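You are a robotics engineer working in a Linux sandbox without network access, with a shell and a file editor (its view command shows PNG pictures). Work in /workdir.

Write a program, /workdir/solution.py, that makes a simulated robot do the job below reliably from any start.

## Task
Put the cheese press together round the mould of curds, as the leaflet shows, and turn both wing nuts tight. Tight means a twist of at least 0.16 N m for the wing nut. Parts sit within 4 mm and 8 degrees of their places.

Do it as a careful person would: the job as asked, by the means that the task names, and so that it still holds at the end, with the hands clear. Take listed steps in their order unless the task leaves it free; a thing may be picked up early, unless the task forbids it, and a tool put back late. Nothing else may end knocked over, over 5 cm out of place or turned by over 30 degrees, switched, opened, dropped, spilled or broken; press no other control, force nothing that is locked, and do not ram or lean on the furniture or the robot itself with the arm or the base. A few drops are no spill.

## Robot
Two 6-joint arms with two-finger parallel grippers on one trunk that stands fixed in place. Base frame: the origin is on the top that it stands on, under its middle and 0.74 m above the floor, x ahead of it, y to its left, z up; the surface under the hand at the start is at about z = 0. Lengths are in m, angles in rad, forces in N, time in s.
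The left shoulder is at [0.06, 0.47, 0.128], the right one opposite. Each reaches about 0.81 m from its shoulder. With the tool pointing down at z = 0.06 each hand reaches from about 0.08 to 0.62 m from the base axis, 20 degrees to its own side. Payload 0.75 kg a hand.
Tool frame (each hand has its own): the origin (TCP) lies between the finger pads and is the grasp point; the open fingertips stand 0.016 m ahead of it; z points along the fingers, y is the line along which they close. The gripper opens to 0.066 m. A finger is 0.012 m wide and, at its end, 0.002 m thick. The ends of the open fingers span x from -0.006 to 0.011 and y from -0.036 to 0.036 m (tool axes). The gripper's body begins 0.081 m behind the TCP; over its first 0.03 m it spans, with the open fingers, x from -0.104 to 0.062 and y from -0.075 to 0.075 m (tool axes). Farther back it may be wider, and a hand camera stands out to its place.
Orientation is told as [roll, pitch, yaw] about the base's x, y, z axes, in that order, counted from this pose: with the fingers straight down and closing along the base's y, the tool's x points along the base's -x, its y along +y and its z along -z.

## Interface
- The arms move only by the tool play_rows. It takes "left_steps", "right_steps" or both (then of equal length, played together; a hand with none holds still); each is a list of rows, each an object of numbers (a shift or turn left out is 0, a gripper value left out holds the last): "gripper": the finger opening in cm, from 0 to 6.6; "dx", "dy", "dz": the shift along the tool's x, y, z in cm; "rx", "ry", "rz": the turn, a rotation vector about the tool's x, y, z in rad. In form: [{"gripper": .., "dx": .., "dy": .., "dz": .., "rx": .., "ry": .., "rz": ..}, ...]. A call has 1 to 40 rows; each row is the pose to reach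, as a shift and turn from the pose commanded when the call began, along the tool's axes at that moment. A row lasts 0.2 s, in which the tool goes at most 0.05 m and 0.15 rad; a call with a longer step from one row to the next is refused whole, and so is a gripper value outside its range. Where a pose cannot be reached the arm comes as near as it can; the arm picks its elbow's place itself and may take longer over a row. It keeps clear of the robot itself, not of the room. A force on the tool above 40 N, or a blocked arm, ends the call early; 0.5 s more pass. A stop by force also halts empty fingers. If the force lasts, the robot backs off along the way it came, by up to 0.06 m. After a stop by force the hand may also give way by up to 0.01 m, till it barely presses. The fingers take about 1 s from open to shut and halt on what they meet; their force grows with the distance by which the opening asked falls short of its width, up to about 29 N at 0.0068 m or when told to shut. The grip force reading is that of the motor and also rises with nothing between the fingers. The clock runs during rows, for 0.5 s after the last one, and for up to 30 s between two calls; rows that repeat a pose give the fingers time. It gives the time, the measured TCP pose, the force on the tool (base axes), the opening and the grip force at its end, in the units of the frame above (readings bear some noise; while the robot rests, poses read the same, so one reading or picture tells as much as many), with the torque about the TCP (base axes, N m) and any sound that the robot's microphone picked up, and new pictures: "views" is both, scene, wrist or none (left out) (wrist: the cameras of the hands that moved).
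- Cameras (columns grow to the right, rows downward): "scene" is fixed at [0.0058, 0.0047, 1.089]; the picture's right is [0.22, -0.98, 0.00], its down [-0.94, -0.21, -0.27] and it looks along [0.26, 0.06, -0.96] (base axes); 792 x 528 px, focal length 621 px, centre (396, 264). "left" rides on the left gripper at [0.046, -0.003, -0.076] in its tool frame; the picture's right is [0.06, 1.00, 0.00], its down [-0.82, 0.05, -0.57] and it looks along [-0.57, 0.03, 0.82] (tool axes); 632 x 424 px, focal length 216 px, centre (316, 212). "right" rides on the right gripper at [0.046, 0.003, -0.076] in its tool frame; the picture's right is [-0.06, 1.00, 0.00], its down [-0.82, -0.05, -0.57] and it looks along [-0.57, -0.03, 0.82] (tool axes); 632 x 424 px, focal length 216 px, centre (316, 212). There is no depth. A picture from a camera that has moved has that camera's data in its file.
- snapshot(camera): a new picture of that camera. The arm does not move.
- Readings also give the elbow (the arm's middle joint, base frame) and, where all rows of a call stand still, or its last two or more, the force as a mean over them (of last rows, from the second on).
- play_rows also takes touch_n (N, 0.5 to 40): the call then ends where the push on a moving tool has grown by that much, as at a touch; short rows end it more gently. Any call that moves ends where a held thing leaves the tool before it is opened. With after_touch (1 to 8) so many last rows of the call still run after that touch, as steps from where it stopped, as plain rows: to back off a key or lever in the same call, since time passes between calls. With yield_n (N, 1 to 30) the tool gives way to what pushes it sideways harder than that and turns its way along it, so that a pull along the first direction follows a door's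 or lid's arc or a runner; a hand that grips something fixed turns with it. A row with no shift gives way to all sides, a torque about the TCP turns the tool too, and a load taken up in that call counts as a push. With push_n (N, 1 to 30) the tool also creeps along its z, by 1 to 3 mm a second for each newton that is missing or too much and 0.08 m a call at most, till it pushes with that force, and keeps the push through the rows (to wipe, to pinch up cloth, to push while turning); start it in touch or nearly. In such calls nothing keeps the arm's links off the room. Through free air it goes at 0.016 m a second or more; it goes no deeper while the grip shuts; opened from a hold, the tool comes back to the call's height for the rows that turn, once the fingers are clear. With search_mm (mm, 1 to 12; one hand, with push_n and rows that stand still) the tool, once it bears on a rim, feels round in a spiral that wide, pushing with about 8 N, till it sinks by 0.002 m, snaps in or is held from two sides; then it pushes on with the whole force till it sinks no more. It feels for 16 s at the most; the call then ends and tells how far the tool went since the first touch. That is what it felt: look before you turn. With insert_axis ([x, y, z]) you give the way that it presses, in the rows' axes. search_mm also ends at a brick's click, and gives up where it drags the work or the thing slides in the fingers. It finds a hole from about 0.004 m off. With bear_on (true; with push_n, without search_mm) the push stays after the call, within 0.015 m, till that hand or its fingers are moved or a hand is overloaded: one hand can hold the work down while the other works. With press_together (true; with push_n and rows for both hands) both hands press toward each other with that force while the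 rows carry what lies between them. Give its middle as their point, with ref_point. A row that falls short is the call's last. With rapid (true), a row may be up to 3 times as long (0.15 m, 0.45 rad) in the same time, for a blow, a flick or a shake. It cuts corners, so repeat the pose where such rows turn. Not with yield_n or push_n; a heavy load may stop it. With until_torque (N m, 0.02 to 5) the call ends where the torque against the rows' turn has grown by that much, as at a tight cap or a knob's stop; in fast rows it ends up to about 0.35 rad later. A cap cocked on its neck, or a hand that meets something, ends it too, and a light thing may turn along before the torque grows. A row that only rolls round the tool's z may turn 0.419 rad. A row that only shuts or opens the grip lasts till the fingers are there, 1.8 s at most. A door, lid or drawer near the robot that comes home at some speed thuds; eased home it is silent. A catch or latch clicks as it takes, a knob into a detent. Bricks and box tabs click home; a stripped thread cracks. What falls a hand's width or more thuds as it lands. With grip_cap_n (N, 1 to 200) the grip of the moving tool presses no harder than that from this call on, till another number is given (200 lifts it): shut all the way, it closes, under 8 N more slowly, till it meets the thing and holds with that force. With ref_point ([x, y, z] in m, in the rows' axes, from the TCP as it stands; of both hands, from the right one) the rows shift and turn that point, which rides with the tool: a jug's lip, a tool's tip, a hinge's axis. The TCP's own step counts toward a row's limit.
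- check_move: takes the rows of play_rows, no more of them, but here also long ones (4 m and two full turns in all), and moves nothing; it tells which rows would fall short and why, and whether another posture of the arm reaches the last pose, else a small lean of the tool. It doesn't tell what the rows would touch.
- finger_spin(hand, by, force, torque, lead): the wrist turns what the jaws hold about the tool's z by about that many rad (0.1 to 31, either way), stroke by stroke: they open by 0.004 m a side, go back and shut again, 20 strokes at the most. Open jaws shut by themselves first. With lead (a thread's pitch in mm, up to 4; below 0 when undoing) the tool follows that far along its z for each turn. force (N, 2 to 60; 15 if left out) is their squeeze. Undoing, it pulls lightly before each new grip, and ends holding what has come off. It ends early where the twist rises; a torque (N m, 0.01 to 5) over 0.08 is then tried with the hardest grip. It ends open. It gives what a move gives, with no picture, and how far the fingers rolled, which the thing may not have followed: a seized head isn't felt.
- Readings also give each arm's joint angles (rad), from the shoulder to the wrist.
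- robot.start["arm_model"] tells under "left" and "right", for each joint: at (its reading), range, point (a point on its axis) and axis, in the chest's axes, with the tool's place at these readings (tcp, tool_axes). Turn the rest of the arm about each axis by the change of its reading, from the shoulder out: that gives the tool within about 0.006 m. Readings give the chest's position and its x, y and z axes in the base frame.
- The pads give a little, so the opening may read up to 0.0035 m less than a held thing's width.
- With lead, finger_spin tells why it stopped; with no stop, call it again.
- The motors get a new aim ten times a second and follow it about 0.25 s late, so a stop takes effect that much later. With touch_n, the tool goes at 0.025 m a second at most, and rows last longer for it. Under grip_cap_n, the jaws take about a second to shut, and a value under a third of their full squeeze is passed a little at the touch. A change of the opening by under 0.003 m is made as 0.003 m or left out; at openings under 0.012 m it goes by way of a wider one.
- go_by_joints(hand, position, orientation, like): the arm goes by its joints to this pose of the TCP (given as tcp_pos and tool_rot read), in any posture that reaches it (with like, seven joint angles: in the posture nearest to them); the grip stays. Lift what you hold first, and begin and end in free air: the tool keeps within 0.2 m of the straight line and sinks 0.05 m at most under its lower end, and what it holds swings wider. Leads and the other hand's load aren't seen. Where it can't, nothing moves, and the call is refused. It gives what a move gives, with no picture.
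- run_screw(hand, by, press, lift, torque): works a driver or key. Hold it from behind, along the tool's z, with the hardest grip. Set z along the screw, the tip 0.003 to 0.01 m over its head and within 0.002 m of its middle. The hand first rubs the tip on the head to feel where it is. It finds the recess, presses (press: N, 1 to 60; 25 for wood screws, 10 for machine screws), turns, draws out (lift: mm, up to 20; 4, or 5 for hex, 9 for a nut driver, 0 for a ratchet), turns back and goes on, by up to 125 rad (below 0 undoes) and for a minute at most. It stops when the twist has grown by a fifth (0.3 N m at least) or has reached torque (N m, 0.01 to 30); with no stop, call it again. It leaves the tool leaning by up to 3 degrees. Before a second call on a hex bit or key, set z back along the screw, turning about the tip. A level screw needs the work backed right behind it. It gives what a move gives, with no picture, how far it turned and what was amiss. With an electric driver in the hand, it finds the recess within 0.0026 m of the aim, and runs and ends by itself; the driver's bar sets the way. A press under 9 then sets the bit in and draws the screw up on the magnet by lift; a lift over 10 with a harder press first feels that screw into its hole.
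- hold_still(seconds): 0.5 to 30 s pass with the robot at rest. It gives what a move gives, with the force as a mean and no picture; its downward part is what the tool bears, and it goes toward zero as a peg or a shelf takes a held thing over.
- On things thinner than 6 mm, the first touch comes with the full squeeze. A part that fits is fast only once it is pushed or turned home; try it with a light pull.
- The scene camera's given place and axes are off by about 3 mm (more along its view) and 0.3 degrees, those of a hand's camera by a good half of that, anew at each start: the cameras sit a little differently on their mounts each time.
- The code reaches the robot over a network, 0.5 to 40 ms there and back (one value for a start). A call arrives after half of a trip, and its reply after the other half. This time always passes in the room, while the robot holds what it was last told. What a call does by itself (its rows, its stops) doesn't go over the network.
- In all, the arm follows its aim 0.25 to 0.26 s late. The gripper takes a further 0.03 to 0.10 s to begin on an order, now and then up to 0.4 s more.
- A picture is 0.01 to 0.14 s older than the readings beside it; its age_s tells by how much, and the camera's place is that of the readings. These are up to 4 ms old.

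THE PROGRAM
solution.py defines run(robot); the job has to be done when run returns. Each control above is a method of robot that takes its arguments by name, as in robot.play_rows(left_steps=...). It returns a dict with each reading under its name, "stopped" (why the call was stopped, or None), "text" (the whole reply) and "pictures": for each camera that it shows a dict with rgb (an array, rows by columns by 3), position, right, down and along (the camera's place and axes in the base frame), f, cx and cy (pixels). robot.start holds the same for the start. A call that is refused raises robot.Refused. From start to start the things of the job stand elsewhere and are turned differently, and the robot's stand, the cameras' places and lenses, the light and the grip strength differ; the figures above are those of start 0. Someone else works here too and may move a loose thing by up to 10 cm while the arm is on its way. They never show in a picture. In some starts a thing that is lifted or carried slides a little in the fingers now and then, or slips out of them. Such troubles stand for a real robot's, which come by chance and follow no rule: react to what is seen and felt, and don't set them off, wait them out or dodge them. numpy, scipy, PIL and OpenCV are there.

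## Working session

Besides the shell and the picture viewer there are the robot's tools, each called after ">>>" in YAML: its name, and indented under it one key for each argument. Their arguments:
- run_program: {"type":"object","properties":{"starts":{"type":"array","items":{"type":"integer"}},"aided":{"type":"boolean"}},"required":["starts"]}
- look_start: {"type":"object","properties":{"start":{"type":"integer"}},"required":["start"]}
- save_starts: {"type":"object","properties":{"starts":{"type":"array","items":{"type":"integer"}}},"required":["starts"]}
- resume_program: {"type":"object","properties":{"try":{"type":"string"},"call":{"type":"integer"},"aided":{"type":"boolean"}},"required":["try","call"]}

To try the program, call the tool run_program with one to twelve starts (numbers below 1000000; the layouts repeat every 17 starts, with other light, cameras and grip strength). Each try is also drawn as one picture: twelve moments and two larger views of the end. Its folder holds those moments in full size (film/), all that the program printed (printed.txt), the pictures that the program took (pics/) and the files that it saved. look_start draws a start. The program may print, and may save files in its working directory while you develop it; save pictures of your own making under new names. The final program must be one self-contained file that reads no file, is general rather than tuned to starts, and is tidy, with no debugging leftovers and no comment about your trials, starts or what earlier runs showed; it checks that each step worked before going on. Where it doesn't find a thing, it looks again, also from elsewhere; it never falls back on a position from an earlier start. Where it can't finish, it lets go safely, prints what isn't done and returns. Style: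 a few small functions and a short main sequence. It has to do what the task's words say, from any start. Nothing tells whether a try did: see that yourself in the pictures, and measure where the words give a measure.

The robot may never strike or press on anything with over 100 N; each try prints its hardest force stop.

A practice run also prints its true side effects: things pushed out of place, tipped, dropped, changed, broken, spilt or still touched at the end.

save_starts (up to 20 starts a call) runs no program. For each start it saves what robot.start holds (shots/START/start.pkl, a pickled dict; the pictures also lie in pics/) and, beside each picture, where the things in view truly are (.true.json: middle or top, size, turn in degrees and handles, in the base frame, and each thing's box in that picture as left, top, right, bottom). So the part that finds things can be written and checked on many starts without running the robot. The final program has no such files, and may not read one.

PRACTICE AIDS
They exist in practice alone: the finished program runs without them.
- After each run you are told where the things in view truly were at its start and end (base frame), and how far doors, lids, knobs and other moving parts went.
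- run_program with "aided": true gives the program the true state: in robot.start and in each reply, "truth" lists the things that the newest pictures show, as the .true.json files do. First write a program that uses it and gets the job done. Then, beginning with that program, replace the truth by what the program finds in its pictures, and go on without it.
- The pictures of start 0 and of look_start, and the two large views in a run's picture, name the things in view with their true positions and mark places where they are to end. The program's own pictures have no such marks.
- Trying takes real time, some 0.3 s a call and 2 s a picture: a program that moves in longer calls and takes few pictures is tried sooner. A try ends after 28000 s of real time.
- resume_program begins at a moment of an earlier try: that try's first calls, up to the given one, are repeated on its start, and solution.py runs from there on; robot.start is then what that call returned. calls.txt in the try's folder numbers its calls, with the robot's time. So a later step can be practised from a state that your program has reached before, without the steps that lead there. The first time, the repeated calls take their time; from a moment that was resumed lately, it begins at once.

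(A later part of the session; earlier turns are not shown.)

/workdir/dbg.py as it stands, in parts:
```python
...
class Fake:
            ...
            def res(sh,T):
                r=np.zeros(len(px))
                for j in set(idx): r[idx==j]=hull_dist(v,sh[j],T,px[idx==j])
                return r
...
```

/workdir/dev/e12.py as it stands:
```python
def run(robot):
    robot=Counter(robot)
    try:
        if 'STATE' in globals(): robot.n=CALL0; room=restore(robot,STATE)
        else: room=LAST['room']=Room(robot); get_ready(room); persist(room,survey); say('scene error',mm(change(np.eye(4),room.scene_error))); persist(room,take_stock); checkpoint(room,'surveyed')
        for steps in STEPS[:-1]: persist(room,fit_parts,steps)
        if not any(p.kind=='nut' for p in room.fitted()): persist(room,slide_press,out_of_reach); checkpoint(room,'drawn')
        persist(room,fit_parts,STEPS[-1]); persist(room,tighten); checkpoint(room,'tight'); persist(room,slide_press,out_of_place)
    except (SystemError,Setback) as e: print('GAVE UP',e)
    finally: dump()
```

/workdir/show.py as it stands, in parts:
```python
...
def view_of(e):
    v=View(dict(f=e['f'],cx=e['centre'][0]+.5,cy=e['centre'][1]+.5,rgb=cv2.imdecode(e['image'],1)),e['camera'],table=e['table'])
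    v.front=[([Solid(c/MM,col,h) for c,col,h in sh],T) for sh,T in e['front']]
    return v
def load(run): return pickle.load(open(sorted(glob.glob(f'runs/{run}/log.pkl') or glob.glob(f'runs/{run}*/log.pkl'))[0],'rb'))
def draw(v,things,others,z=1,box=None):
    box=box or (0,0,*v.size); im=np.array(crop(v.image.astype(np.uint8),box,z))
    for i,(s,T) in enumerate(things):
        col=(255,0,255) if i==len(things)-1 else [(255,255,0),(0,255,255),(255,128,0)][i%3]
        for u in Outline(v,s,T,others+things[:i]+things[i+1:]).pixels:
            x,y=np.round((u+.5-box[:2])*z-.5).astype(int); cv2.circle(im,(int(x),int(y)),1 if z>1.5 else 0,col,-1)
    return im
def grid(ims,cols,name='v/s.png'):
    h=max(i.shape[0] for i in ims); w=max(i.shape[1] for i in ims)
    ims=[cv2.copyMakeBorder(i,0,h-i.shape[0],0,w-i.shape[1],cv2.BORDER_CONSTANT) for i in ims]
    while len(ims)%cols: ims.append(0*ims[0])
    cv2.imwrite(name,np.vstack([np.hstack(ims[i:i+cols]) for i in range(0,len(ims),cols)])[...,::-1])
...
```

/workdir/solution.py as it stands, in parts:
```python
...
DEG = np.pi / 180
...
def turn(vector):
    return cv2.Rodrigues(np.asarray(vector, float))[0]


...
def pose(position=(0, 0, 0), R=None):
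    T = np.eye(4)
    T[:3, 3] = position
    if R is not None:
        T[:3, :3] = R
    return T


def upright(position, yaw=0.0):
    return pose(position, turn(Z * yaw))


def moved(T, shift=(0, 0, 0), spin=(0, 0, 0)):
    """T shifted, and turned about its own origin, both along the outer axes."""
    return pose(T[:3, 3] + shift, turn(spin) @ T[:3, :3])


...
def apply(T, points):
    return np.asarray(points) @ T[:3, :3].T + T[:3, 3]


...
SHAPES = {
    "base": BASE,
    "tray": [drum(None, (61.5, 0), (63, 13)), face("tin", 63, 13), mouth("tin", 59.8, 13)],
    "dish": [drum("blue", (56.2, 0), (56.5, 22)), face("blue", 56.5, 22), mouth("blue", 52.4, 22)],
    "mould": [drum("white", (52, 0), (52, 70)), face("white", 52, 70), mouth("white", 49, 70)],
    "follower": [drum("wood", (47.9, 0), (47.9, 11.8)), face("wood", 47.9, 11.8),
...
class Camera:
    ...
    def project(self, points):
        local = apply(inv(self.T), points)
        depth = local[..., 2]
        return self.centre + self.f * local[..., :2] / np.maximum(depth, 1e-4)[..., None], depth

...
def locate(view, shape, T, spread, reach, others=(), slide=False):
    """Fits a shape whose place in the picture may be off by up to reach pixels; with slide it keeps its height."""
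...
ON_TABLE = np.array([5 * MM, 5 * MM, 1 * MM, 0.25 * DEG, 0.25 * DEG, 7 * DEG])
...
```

View /workdir/v/s.png

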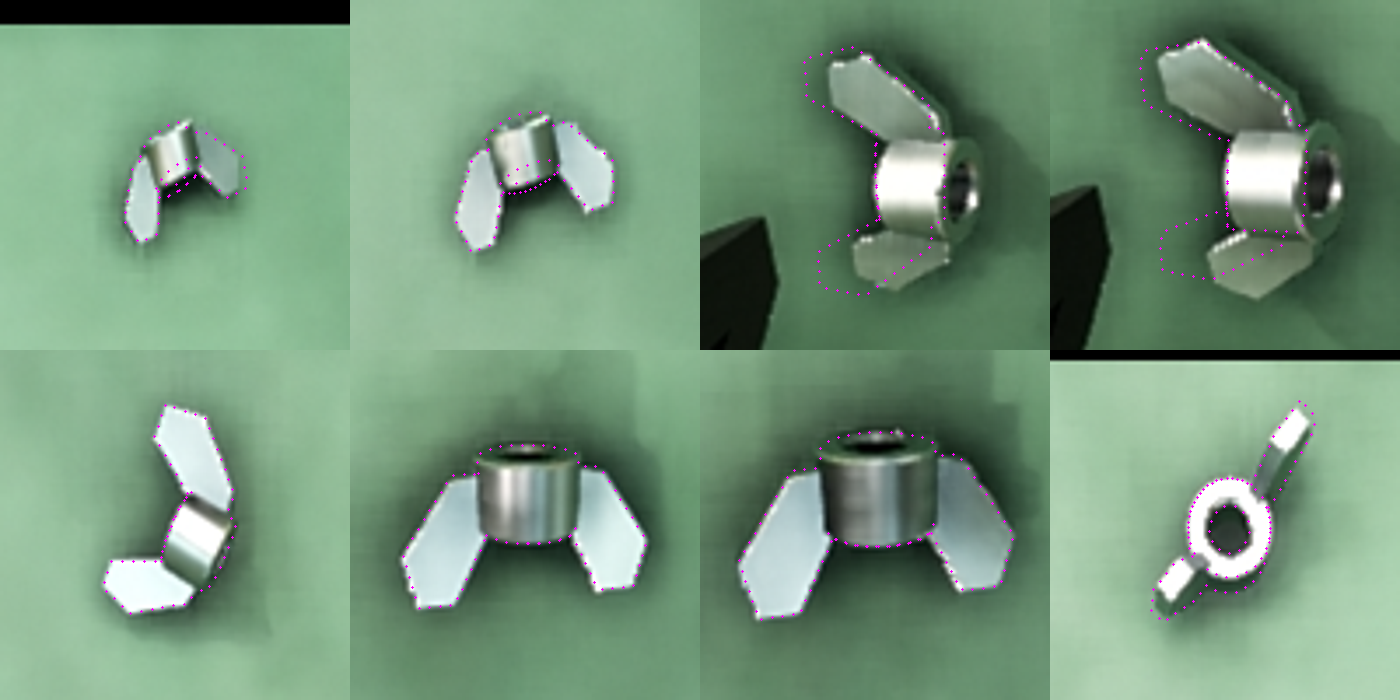

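```bash
cd /workdir && cat > an55.py <<'E'
from show import *
from solution import mm
L=load('033_start16'); ims=[]
for i in (86,87,100,101,102,103):
    e=L[i]; k,G,T=e['fits'][0]; v=view_of(e['views'][0]); oth=[(SHAPES[q],P) for q,P in e['others']]
    G=G.copy(); G[2,3]=.0078; res=[]
    for pitch in (0,10,20,30):
      for roll in (-30,-15,0,15,30):
        piv=pose([0,-.0077,.0108]); P=G@piv@pose(R=turn(X*pitch*DEG))@inv(piv)@upright(0,roll*DEG)
        f=max((locate(v,SHAPES[k],moved(P,spin=Z*y*DEG),ON_TABLE,20,oth,slide=True) for y in (0,-15,15)),key=lambda f:f.support); res.append((f.support,pitch,roll,f))
    res.sort(key=lambda r:-r[0]); print(i,[('%.2f'%r[0],r[1],r[2]) for r in res[:4]], res[0][3].T[:3,3]*1e3)
    f=res[0][3]; c=v.project(apply(f.T,[0,0,.011]))[0].astype(int).clip(50,370); h=50
    ims.append(draw(v,[(SHAPES[k],f.T)],[],3,(c[0]-h,c[1]-h,c[0]+h,c[1]+h)))
grid(ims,6)
E
python an55.py; grep -n -E "nut|SETBACK" runs/033_start16/all.txt | sed -n 1,40p | cut -c1-130
```

```text
86 [('0.85', 0, 30), ('0.83', 0, 0), ('0.82', 20, 15), ('0.81', 10, 15)] [259.31 313.67   8.56]
87 [('0.84', 30, 15), ('0.83', 0, 0), ('0.82', 20, 15), ('0.81', 0, 30)] [ 39.25 -28.27  12.74]
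100 [('0.94', 20, 0), ('0.88', 30, 0), ('0.82', 20, -15), ('0.81', 20, -30)] [ 471.01 -310.67   10.83]
101 [('0.92', 30, 15), ('0.92', 30, 0), ('0.91', 30, -15), ('0.91', 30, 30)] [ 469.68 -311.64   12.68]
102 [('0.80', 30, 0), ('0.76', 20, 15), ('0.74', 20, 0), ('0.73', 30, -15)] [ 471.77 -312.61   12.59]
103 [('0.80', 30, 0), ('0.79', 20, 15), ('0.74', 30, -15), ('0.68', 20, -30)] [ 472.09 -312.95   11.01]
12:.[0] scene nut [  99. -110.] lean 90 score 0.68 off 2
13:[0] scene nut [ 408. -500.] lean 0 score 0.17 off 493
29:.[0] scene nut [ 101. -112.] lean 90 score 0.69 off 2
30:[0] scene nut [ 567. -615.] lean 90 score 0.16 off 679
32:SETBACK call 55 log 1: no way is found to bring the tray to its place
561:.[81] near nut [  99. -111.] lean 90 score 0.53 off 1
562:SETBACK call 804 log 82: no way is found to bring the nut to its place
564:[82] scene nut [ 563. -614.] lean 90 score 0.16 off 677
565:.[82] near nut [ 100. -113.] lean 90 score 0.64 off 1
566:## nut right cost 6.1 pick [31.  0. 15.] put [-11.   0.  15.] RELAY
567:.[83] pick nut: moved [ 0.36  3.39 -0.1  -0.15  0.87  1.72] sup 0.90/0.87 n 80
568:.[84] pick nut: moved [-0.15  0.14 -0.83  0.08 -0.08  0.47] sup 0.78/0.70 n 93
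581:.[85] in hand nut: moved [-0.59  2.68 -1.85 -2.06  4.77  8.04] sup 0.88/0.83 n 52
588:== nut call 844 cpu 231
590:[86] scene nut [ 473. -319.] lean 0 score 0.28 off 4
591:[86] scene nut [ 565. -597.] lean 90 score 0.17 off 295
592:[86] scene nut [ 501. -552.] lean 90 score 0.18 off 232
593:[86] scene nut [ 216. -610.] lean 90 score 0.17 off 384
594:[86] scene nut [ 480. -494.] lean 0 score 0.13 off 178
595:[86] near nut [262. 313.] lean 90 score 0.35 off 6
596:[87] near nut [ 48. -49.] lean 0 score 0.31 off 431
597:.[88] near nut [261. 315.] lean 90 score 0.86 off 5
598:## nut left cost 5.1 pick [ 73.   0. -12.] put [-52.   0.  78.] 
599:.[89] pick nut: moved [ 0.5   1.03  0.76 -0.23 -0.24  0.7 ] sup 0.99/0.96 n 77
600:.[90] pick nut: moved [ 0.08  0.34 -1.32 -0.16  0.08 -0.88] sup 0.95/0.93 n 83
611:.[91] in hand nut: moved [ 0.07 -0.44  1.54 -1.   -0.03  1.84] sup 0.91/0.79 n 86
612:.[92] in hand nut: moved [ 0.73  0.35 -0.11 -1.84 -1.1  -2.84] sup 0.93/0.90 n 87
618:.[93] 2 views bas 0.98/0.96/499 tra 0.94/0.82/160 dis 0.75/0.63/80 mou 0.92/0.87/384 fol 0.00/0.00/0 blo 0.46/0.31/24 bar 0.92
669:.[94] 2 views bas 0.97/0.94/479 tra 0.91/0.85/156 dis 0.58/0.41/102 mou 0.84/0.62/324 fol 0.00/0.00/0 blo 0.50/0.27/39 bar 0.9
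671:== nut call 975 cpu 296
673:[95] scene nut [423. 126.] lean 0 score 0.63 off 103
674:[95] scene nut [ 482. -319.] lean 0 score 0.31 off 8
675:[95] scene nut [ 404. -513.] lean 0 score 0.19 off 209
676:[95] near nut [32. 50.] lean 0 score 0.37 off 298
677:[96] near nut [ 39. -45.] lean 0 score 0.27 off 317
678:[97] near nut [19. 52.] lean 90 score 0.22 off 302
679:[98] near nut [ 603. -361.] lean 0 score 0.23 off 136
680:[99] near nut [421. 129.] lean 0 score 0.48 off 103
681:[100] near nut [ 465. -314.] lean 90 score 0.26 off 8
682:[101] near nut [ 470. -310.] lean 90 score 0.44 off 5
```

View /workdir/v/s.png

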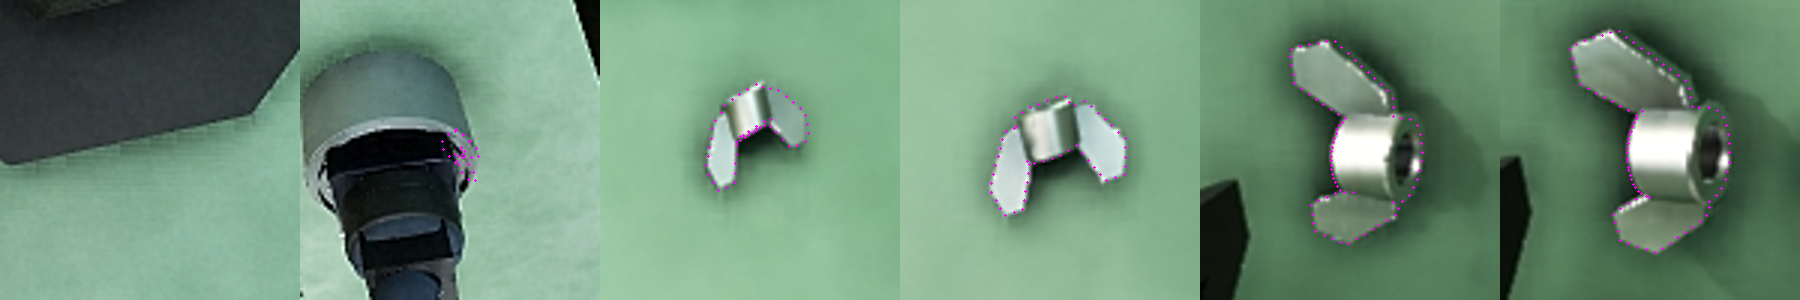

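```bash
cd /workdir && wc -l src/* dev/common.py dev/e12.py && cat src/a_geo.py src/b_shapes.py
```

```text
   91 src/a_geo.py
  105 src/b_shapes.py
  249 src/c_sight.py
  289 src/d_arm.py
  152 src/e_room.py
   67 src/f_calibrate.py
  252 src/g_survey.py
  442 src/h_handle.py
   77 src/i_nuts.py
   93 src/j_drag.py
  109 src/k_main.py
   87 dev/common.py
   10 dev/e12.py
 2023 total
"""Puts the cheese press together as its leaflet shows and turns both wing nuts tight.

Every part is modelled as a few convex solids.  The same models serve to find the parts in the
pictures, to calibrate the arms and to plan moves that touch nothing.  Poses are 4 x 4 matrices.
"""
import itertools
from collections import namedtuple

import cv2
import numpy as np
from numpy.linalg import inv, norm
from scipy.ndimage import gaussian_filter1d
from scipy.optimize import least_squares
from scipy.spatial import ConvexHull, KDTree

MM = 0.001
DEG = np.pi / 180
X, Y, Z = np.eye(3)
DOWN = np.diag([-1.0, 1.0, -1.0])


class Setback(Exception):
    """A step did not work out; it may be tried again."""


# ---------------------------------------------------------------- geometry

def turn(vector):
    return cv2.Rodrigues(np.asarray(vector, float))[0]


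def turn_vector(R):
    axis = np.array([R[2, 1] - R[1, 2], R[0, 2] - R[2, 0], R[1, 0] - R[0, 1]]) / 2
    angle = np.arctan2(norm(axis), (np.trace(R) - 1) / 2)
    return cv2.Rodrigues(R)[0].ravel() if angle > 3 else axis / np.sinc(angle / np.pi)


def pose(position=(0, 0, 0), R=None):
    T = np.eye(4)
    T[:3, 3] = position
    if R is not None:
        T[:3, :3] = R
    return T


def upright(position, yaw=0.0):
    return pose(position, turn(Z * yaw))


def moved(T, shift=(0, 0, 0), spin=(0, 0, 0)):
    """T shifted, and turned about its own origin, both along the outer axes."""
    return pose(T[:3, 3] + shift, turn(spin) @ T[:3, :3])


def change(A, B):
    """The shift and the turn that take pose A to pose B."""
    return np.r_[B[:3, 3] - A[:3, 3], turn_vector(B[:3, :3] @ A[:3, :3].T)]


def between(A, B, step=0.03, swing=0.1):
    """Evenly spaced poses after A up to B."""
    d = change(A, B)
    n = int(max(1, np.ceil(norm(d[:3]) / step), np.ceil(norm(d[3:]) / swing)))
    return [moved(A, d[:3] * k / n, d[3:] * k / n) for k in range(1, n + 1)]


def apply(T, points):
    return np.asarray(points) @ T[:3, :3].T + T[:3, 3]


def unit(vector):
    return vector / norm(vector)


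def wrap(angle, period=2 * np.pi):
    return (angle + period / 2) % period - period / 2


def bearing(vector):
    return np.arctan2(vector[1], vector[0])


def lean(T):
    """The angle between a pose's z axis and the vertical."""
    return np.arccos(np.clip(T[2, 2], -1, 1))


def levelled(T, height):
    return upright([T[0, 3], T[1, 3], height], bearing(T[:, 0]))


# ---------------------------------------------------------------- the parts (lengths in mm)

# Colours as log(red / green) and log(blue / green) relative to the table, with their spreads.
COLOURS = {
    "table": (0.0, 0.0, 0.09, 0.08), "wood": (0.42, -0.18, 0.13, 0.16),
    "dark wood": (0.56, -0.05, 0.16, 0.14), "tin": (0.12, 0.22, 0.16, 0.10),
    "blue": (-0.35, 0.65, 0.45, 0.35), "white": (0.27, 0.10, 0.11, 0.13),
    "cream": (0.31, -0.02, 0.10, 0.13), "red": (1.40, 0.08, 0.55, 0.30),
    "brass": (0.36, -0.75, 0.20, 0.42), "steel": (0.20, 0.20, 0.16, 0.12),
}


FACE, HOLE = 1, -1


class Solid:
    """A convex piece of a part.  A flat one, a FACE or a HOLE, shows its outline but hides nothing."""

    def __init__(self, corners, colour=None, flat=0):
        self.corners = np.array(corners, float) * MM
        self.colour, self.flat = colour, flat
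        if not flat:
            self.planes = np.unique(ConvexHull(self.corners).equations.round(7), axis=0)


def ring(radius, z, at=(0, 0)):
    a = np.linspace(0, 2 * np.pi, 48 if radius > 20 else 24, endpoint=False)
    return np.c_[at[0] + radius * np.cos(a), at[1] + radius * np.sin(a), z + 0 * a]


def drum(colour, *levels, at=(0, 0)):
    """A round solid through the given (radius, height) levels."""
    return Solid(np.vstack([ring(r, z, at) for r, z in levels]), colour)


def box(colour, xs, ys, zs, flat=0):
    return Solid(list(itertools.product(xs, ys, zs)), colour, flat)


def mouth(colour, radius, z, at=(0, 0)):
    return Solid(ring(radius, z, at), colour, HOLE)


def face(colour, radius, z):
    return Solid(ring(radius, z), colour, FACE)


def finger(side, back, gap=0.0):
    """The last part of one finger, from its tip to that far behind the tool's origin."""
    corners = [(PAD_X + x * (8.1 - 0.235 * z + 0.0016 * z * z), side * (gap / 2 + y), z)
               for x in (-1, 1) for z in (16, 2, -back) for y in (max(0, 2 - z) / 10, 8.3 - 0.42 * z)]
    return Solid(corners, "black")


def wing(side):
    corners = [(7, 2.4), (11.6, 2.4), (20.1, 14), (18.5, 22), (12.6, 22), (7, 11)]
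    return Solid([(side * x, y, z) for x, z in corners for y in (-1.5, 1.5)], "steel")


def skin(shape, spacing):
    """Points spread over a shape's surface."""
    points = []
    for solid in shape:
        for a, b, c in [] if solid.flat else solid.corners[ConvexHull(solid.corners).simplices]:
            steps = np.linspace(0, 1, int(2 * max(norm(a - b), norm(b - c), norm(c - a)) / spacing) + 2)
            points += [a + u * (b - a) + v * (c - a) for u in steps for v in steps if u + v < 1.001]
    points = np.array(points)
    points = points[np.argsort(-norm(points - points.mean(0), axis=1))]
    return points[np.unique(np.round(points / spacing), axis=0, return_index=True)[1]]


PAD_X = 2.9
FINGERS = {side: [finger(side, 58), box("black", (-26, 32), (0, side * 42), (-80, -52))] for side in (1, -1)}
HAND_SHAPE = [box("black", (-38, 36), (-77, 77), (-105, -75)), box("black", (-38, 30), (-46, 46), (-225, -105)),
              box("black", (-108, -38), (-26, 26), (-138, -93)), box("black", (30, 62), (-13, 13), (-102, -72))]
FINGER_SKIN, HAND_SKIN = skin(FINGERS[1], 0.008), skin(HAND_SHAPE, 0.013)

ROD_X, ROD_TOP = 88 * MM, 199.2 * MM
ROD = [drum(None, (3.75, z0), (3.75, z1)) for z0, z1 in ((31, 75), (75, 120), (120, 160))] + \
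      [drum("steel", (3.7, 160), (3.7, 198.5), (3, 199.2)), drum("steel", (8.5, 29.6), (8.5, 31))]
BASE = [box(None, (-111.5, 111.5), (-71.7, 71.7), (4.9, 29.6)), box("wood", (-111.5, 111.5), (-71.7, 71.7), (29.6,), FACE)] + \
       [Solid(solid.corners / MM + X * x, solid.colour) for solid in ROD for x in (-88, 88)] + \
       [drum("dark wood", (3.45, 29.6), (3.45, 38.1), at=(x, y)) for x in (-47.35, 47.35) for y in (-47.35, 47.35)]
SHAPES = {
    "base": BASE,
    "tray": [drum(None, (61.5, 0), (63, 13)), face("tin", 63, 13), mouth("tin", 59.8, 13)],
    "dish": [drum("blue", (56.2, 0), (56.5, 22)), face("blue", 56.5, 22), mouth("blue", 52.4, 22)],
    "mould": [drum("white", (52, 0), (52, 70)), face("white", 52, 70), mouth("white", 49, 70)],
    "follower": [drum("wood", (47.9, 0), (47.9, 11.8)), face("wood", 47.9, 11.8),
                 drum("wood", (13, 11.8), (13, 29.6)), face("wood", 13, 29.6)],
    "block": [drum("dark wood", (24, 0), (24, 33.7)), face("dark wood", 24, 33.7)],
    "bar": [box("wood", (-108, 108), (-18, 18), (0, 20)), box("wood", (-108, 108), (-18, 18), (20,), FACE),
            box("wood", (-12.7, 12.7), (-4.7, 4.7), (20,), HOLE), mouth("wood", 4.7, 20, (88, 0)), mouth("wood", 4.7, 20, (-88, 0))],
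    "gauge": [box("cream", (-12, 12), (-4.1, 4.1), (0, 68))],
    "spring": [drum("red", (9.45, 0), (9.45, 30)), mouth("red", 4.85, 30)],
    "collar": [drum(None, (12.25, 0), (12.25, 7.8)), face("brass", 12.25, 7.8), mouth("brass", 4.65, 7.8)],
    "nut": [drum("steel", (7.7, 0), (7.7, 10.8)), face(None, 7.7, 10.8), mouth(None, 3.7, 10.4), wing(1), wing(-1)],
}
STACK = ("tray", "dish", "mould", "follower", "block")
ROUND = (*STACK, "spring", "collar")
FRAME = ("base", "bar", "gauge", "spring", "collar")
HOLDER = [box("dark wood", (-23, 23), (-69, 17), (-2, 11))]
ARM_FOOT = [drum(None, (r, 0), (r, z)) for r, z in ((112, 30), (85, 90), (68, 200))]
CAMERA_POST = [drum(None, (52, 0), (52, 60)), box(None, (-150, 25), (-25, 25), (0, 900))]
LEAFLET = [box(None, (z / 2 - 30, 195), (-212, 212), (0, z)) for z in (60, 110, 160, 210, 268)]
```

```bash
cd /workdir && cat src/c_sight.py
```

```text
# ---------------------------------------------------------------- pictures

def sample(image, pixels):
    pixels = pixels.astype(np.float32)
    return cv2.remap(image, pixels[..., 0], pixels[..., 1], cv2.INTER_LINEAR, borderMode=cv2.BORDER_REPLICATE)


def camera_pose(picture):
    axes = np.array([picture["right"], picture["down"], picture["along"]], float).T
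    return pose(picture["position"], turn(cv2.Rodrigues(axes)[0]))


class Camera:
    """The lens of a picture at pose T, and the things in front of it, posed relative to it."""

    def __init__(self, picture, T, front=()):
        self.T, self.front = T, [(shape, inv(T) @ P) for shape, P in front]
        self.f, self.centre = picture["f"], np.array([picture["cx"], picture["cy"]]) - 0.5
        self.size = np.array(np.shape(picture["rgb"])[1::-1])

    def project(self, points):
        local = apply(inv(self.T), points)
        depth = local[..., 2]
        return self.centre + self.f * local[..., :2] / np.maximum(depth, 1e-4)[..., None], depth

    def rays(self, pixels):
        """Directions through pixels, scaled to a depth of one."""
        flat = (np.asarray(pixels) - self.centre) / self.f
        return np.concatenate([flat, np.ones_like(flat[..., :1])], -1) @ self.T[:3, :3].T

    def shows(self, pixels, border=4):
        return ((pixels > border) & (pixels < self.size - 1 - border)).all(-1)

    def cast(self, pixels, things):
        """The depth and colour of the first solid that each pixel's ray meets."""
        rays = self.rays(pixels)
        depth, colour = np.full(len(rays), np.inf), np.full(len(rays), "table", object)
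        for shape, T in things:
            eye, local = apply(inv(T), self.T[:3, 3]), rays @ T[:3, :3]
            for solid in shape:
                if solid.flat:
                    continue
                slope = local @ solid.planes[:, :3].T + 1e-12
                t = -(solid.planes[:, :3] @ eye + solid.planes[:, 3]) / slope
                enter, leave = np.where(slope < 0, t, 0).max(1), np.where(slope > 0, t, 9).min(1)
                hit = (enter < leave) & (enter < depth)
                depth[hit], colour[hit] = enter[hit], solid.colour
        return depth, colour


class View(Camera):
    """A picture with its colours taken relative to the table's."""

    def __init__(self, picture, T=None, front=(), table=None):
        super().__init__(picture, camera_pose(picture) if T is None else T, front)
        self.image = np.asarray(picture["rgb"], np.float32)
        smooth = cv2.GaussianBlur(self.image, (0, 0), 0.7)
        red, green, blue = cv2.split(np.log(smooth + 8))
        a, b, self.light = red - green, blue - green, smooth.max(2)
        if table is None:
            greenish = (a < -0.12) & (abs(b + 0.2) < 0.25) & (abs(self.light - 150) < 85)
            table = np.median(a[greenish]), np.median(b[greenish])
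        self.table, self.a, self.b = table, a - table[0], b - table[1]
        self.maps = {}

    def likeness(self, colour):
        """For each pixel, from 0 to 1, how well it matches a colour."""
        if colour not in self.maps:
            if colour is None:
                like = 0 * self.light
            elif colour == "black":
                like = np.clip((70 - self.light) / 25, 0, 1)
            else:
                a, b, wide_a, wide_b = COLOURS[colour]
                like = np.exp(-0.5 * (((self.a - a) / wide_a) ** 2 + ((self.b - b) / wide_b) ** 2) ** 2)
                like *= np.clip((self.light - 18) / 20, 0, 1)
            self.maps[colour] = like.astype(np.float32)
        return self.maps[colour]


class Outline:
    """The visible outline of a shape in a view: points on the shape, pixels, normals, colours."""

    def __init__(self, view, shape, T, others=(), spacing=3.0):
        pieces = [self.trace(view, solid, T, spacing) for solid in shape]
        pieces = [piece for piece in pieces if piece] or [(np.zeros((0, 3)), np.zeros((0, 2)), [], [])]
        points, normals, colours, flats = (np.concatenate(column) for column in zip(*pieces))
        pixels, depth = view.project(apply(T, points))
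        seen = view.shows(pixels)
        behind, beyond = view.cast(pixels + normals, [(shape, T)])
        seen &= (behind > depth - 2.5 * MM) & ((beyond != colours) | (behind > depth + 4 * MM) | (flats != 0))
        others = [(hider, view.T @ P) for hider, P in view.front] + list(others)
        for offset in (-2, 3):
            seen &= view.cast(pixels + offset * normals, others)[0] > depth - 3 * MM
        self.points, self.pixels = points[seen], pixels[seen]
        self.colours = colours[seen]
        self.normals = normals[seen] * np.where(flats[seen] == HOLE, -1, 1)[:, None]

    @staticmethod
    def trace(view, solid, T, spacing):
        pixels, depth = view.project(apply(T, solid.corners))
        if depth.min() < 0.012:
            return None
        order = cv2.convexHull(pixels.astype(np.float32), returnPoints=False).ravel()
        order = np.r_[order, order[0]]
        sides = np.diff(pixels[order], axis=0)
        lengths = norm(sides, axis=1) + 1e-9
        n = int(np.clip(lengths.sum() / spacing, 6, 160))
        at = np.interp((np.arange(n) + 0.5) / n * lengths.sum(), np.r_[0, lengths.cumsum()], np.arange(len(order)))
        k, share = at.astype(int), at % 1
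        a, b = order[k], order[k + 1]
        share = (share * depth[a] / (share * depth[a] + (1 - share) * depth[b]))[:, None]
        normals = sides[k][:, ::-1] * [1, -1] / lengths[k, None]
        points = solid.corners[a] * (1 - share) + solid.corners[b] * share
        return points, normals, np.full(n, solid.colour, object), np.full(n, solid.flat)

    def along(self, view, pixels):
        """How well pixels (one row for each outline point) match that point's colour."""
        like = np.zeros(pixels.shape[:2], np.float32)
        for colour in set(self.colours):
            rows = self.colours == colour
            like[rows] = sample(view.likeness(colour), pixels[rows])
        return like

    def scan(self, view, reach):
        """Steps along each normal, the picture's slope there and, at its peaks, how much each looks like the edge."""
        steps = np.arange(-reach - 2.5, reach + 2.6, 0.5)
        line = self.pixels[:, None] + steps[:, None] * self.normals[:, None]
        side = self.normals[:, None, ::-1] * [1, -1]
        profile = sum(sample(view.image, line + k * side) for k in (-1, 0, 1)) / 3
        slope = norm(gaussian_filter1d(profile, 1.2, axis=1, order=1), axis=2)
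        like = self.along(view, line)
        inside, outside = np.roll(like, 4, 1), np.roll(like, -4, 1)
        trust = np.clip(0.2 + 0.2 * inside + inside - outside, 0.02, 1)
        shiny = np.isin(self.colours, [None, "steel"])
        trust[shiny] = 0.4 + 0.3 * trust[shiny] * (self.colours[shiny] == "steel")[:, None]
        trust *= np.clip(slope / 6, 0, 1)
        peak = (slope >= np.roll(slope, 1, 1)) & (slope > np.roll(slope, -1, 1)) & (abs(steps) <= reach)
        return steps, slope, peak * trust

    def edges(self, view, reach):
        """How far along each normal the picture's edge lies, and how much to trust it."""
        steps, slope, trust = self.scan(view, reach)
        best = (trust * slope ** 0.5 * np.exp(-0.5 * (steps / reach) ** 2)).argmax(1).clip(1, len(steps) - 2)
        rows = np.arange(len(best))
        before, at, after = (slope[rows, best + k] for k in (-1, 0, 1))
        fine = np.clip(0.5 * (before - after) / np.minimum(before - 2 * at + after, -1e-6), -1, 1)
        return steps[best] + fine / 2, trust[rows, best]

    def linearise(self, view, T):
        """How far the outline has shifted along its normals, and how that changes with the shape's and the camera's pose."""
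        points = apply(T, self.points)
        pixels, depth = view.project(points)
        flat = (pixels - view.centre) / view.f
        pull = np.c_[self.normals, -(self.normals * flat).sum(1)] * (view.f / depth)[:, None] @ view.T[:3, :3].T
        slopes = np.c_[pull, np.cross(points - T[:3, 3], pull), -pull, np.cross(pull, points - view.T[:3, 3])]
        return ((pixels - self.pixels) * self.normals).sum(1), slopes


class Fit:
    """A shape at a pose that may be off by spread (three shifts, three turns).

    Once refined, count is how many points of its outline were in view, support the share of them
    that lay on edges, weakest that share among the points that fix it in its weakest level direction,
    and information what the pictures alone say about the pose.
    """

    def __init__(self, shape, T, spread):
        self.shape, self.T, self.spread = shape, T, spread
        self.count, self.support, self.weakest, self.information = 0, 0.0, 0.0, np.zeros((6, 6))


def refine(views, fits, others=(), reaches=(2.5, 2, 1.5), shake=(1e-6,) * 6):
    """Moves the fits, and the cameras within shake, till all outlines lie on the pictures' edges."""
    items = [*fits, *views]
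    guesses = [item.T for item in items]
    prior = np.diag(1 / np.concatenate([fit.spread for fit in fits] + [shake] * len(views)) ** 2)
    slot = dict(zip(items, np.arange(len(prior)).reshape(-1, 6)))
    for reach in reaches:
        outlines = [(fit, view, Outline(view, fit.shape, fit.T, [*others, *((f.shape, f.T) for f in fits if f is not fit)]))
                    for fit in fits for view in views]
        outlines = [(fit, view, line, *line.edges(view, reach)) for fit, view, line in outlines if len(line.points) > 3]
        for _ in range(4):
            information, pull, hits = 0 * prior, np.zeros(len(prior)), {fit: [] for fit in fits}
            for fit, view, line, offsets, trust in outlines:
                shift, slopes = line.linearise(view, fit.T)
                miss, both = offsets - shift, np.r_[slot[fit], slot[view]]
                weight = trust / (1 + (miss / max(0.5, reach / 4)) ** 2) / 0.4 ** 2
                # A whole outline may show a little too wide or too narrow; that tells nothing of its distance.
                weighted = (slopes - weight @ slopes / (weight.sum() + 1 / 0.4 ** 2)) * weight[:, None]
                information[np.ix_(both, both)] += weighted.T @ slopes
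                pull[both] += weighted.T @ miss
                hits[fit].append(np.c_[(abs(miss) < 1) * np.clip(trust / 0.35, 0, 1), slopes[:, :2]])
            pull += prior @ np.concatenate([change(item.T, guess) for item, guess in zip(items, guesses)])
            for item, step in zip(items, np.linalg.solve(information + prior, pull).reshape(-1, 6)):
                item.T = moved(item.T, step[:3], step[3:])
    for fit in fits:
        hit, level = np.split(np.vstack(hits[fit] or [np.zeros((0, 3))]), [1], axis=1)
        level = abs(level / (norm(level, axis=1, keepdims=True) + 1e-9) @ ring(1, 0)[:12, :2].T) ** 4
        fit.count, fit.support = len(hit), hit.sum() / max(len(hit), 6)
        fit.weakest = ((hit * level).sum(0) / np.maximum(level.sum(0), 1)).min()
        fit.information = information[np.ix_(slot[fit], slot[fit])]
    return fits[0]


def best_shift(view, shape, T, reach, others=()):
    """The shift in the picture, up to reach pixels, that lays the outline best on its colours."""
    outline = Outline(view, shape, T, others, spacing=5)
    if len(outline.points) < 6:
        return np.zeros(2)
    steps = np.linspace(-reach, reach, 2 * min(int(reach), 22) + 1)
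    shifts = np.array(list(itertools.product(steps, steps)))
    band = 1.5 + steps[1] - steps[0]
    inside, outside = (outline.along(view, (outline.pixels + k * outline.normals)[:, None] + shifts)
                       for k in (-band, band))
    return shifts[((inside - outside).mean(0) - 0.03 * (norm(shifts, axis=1) / reach) ** 2).argmax()]


def search(views, fit, others=(), reach=9):
    """Moves a fit to where, among many poses within its spread, most of its outline meets edges."""
    lines = [(view, Outline(view, fit.shape, fit.T, others)) for view in views]
    lines = [(view, line) for view, line in lines if len(line.points) > 3]
    if not lines:
        return
    peaks = np.vstack([line.scan(view, reach)[2] for view, line in lines]) ** 0.5
    slopes = np.vstack([line.linearise(view, fit.T)[1][:, :6] for view, line in lines]) * fit.spread
    steps, rows = np.arange(peaks.shape[1]), np.arange(len(peaks))
    random, best = np.random.default_rng(0), np.zeros((1, 6))
    for blur in (4, 2.8, 2, 1.6, 1.3, 1, 0.8, 0.7, 0.6):
        worth = (peaks[:, None] * np.exp(-0.5 * ((steps[:, None] - steps) / 2 / min(blur, 1.6)) ** 2).astype(np.float32)).max(2)
        scatter = np.linalg.cholesky(inv(np.eye(6) + 3 * slopes.T @ slopes / len(rows) / blur ** 2))
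        tried = np.vstack([best, best[random.integers(len(best), size=1200)] + random.normal(size=(1200, 6)) @ scatter.T])
        at = np.clip(np.rint(2 * tried @ slopes.T + steps.mean()), 0, steps[-1]).astype(int)
        best = tried[np.argsort(0.002 * (tried ** 2).sum(1) - worth[rows, at].mean(1))[:int(40 * blur)]]
    fit.T = moved(fit.T, *np.split(best[0] * fit.spread, 2))


def locate(view, shape, T, spread, reach, others=(), slide=False):
    """Fits a shape whose place in the picture may be off by up to reach pixels; with slide it keeps its height."""
    while reach > 8:
        pixel, depth = view.project(T[:3, 3])
        eye, ray = view.T[:3, 3], view.rays(pixel + best_shift(view, shape, T, reach, others))
        T = pose(eye + ray * ((T[2, 3] - eye[2]) / ray[2] if slide else depth), T[:3, :3])
        reach /= 4
    fit = Fit(shape, T, spread)
    search([view], fit, others)
    return refine([view], [fit], others)
```

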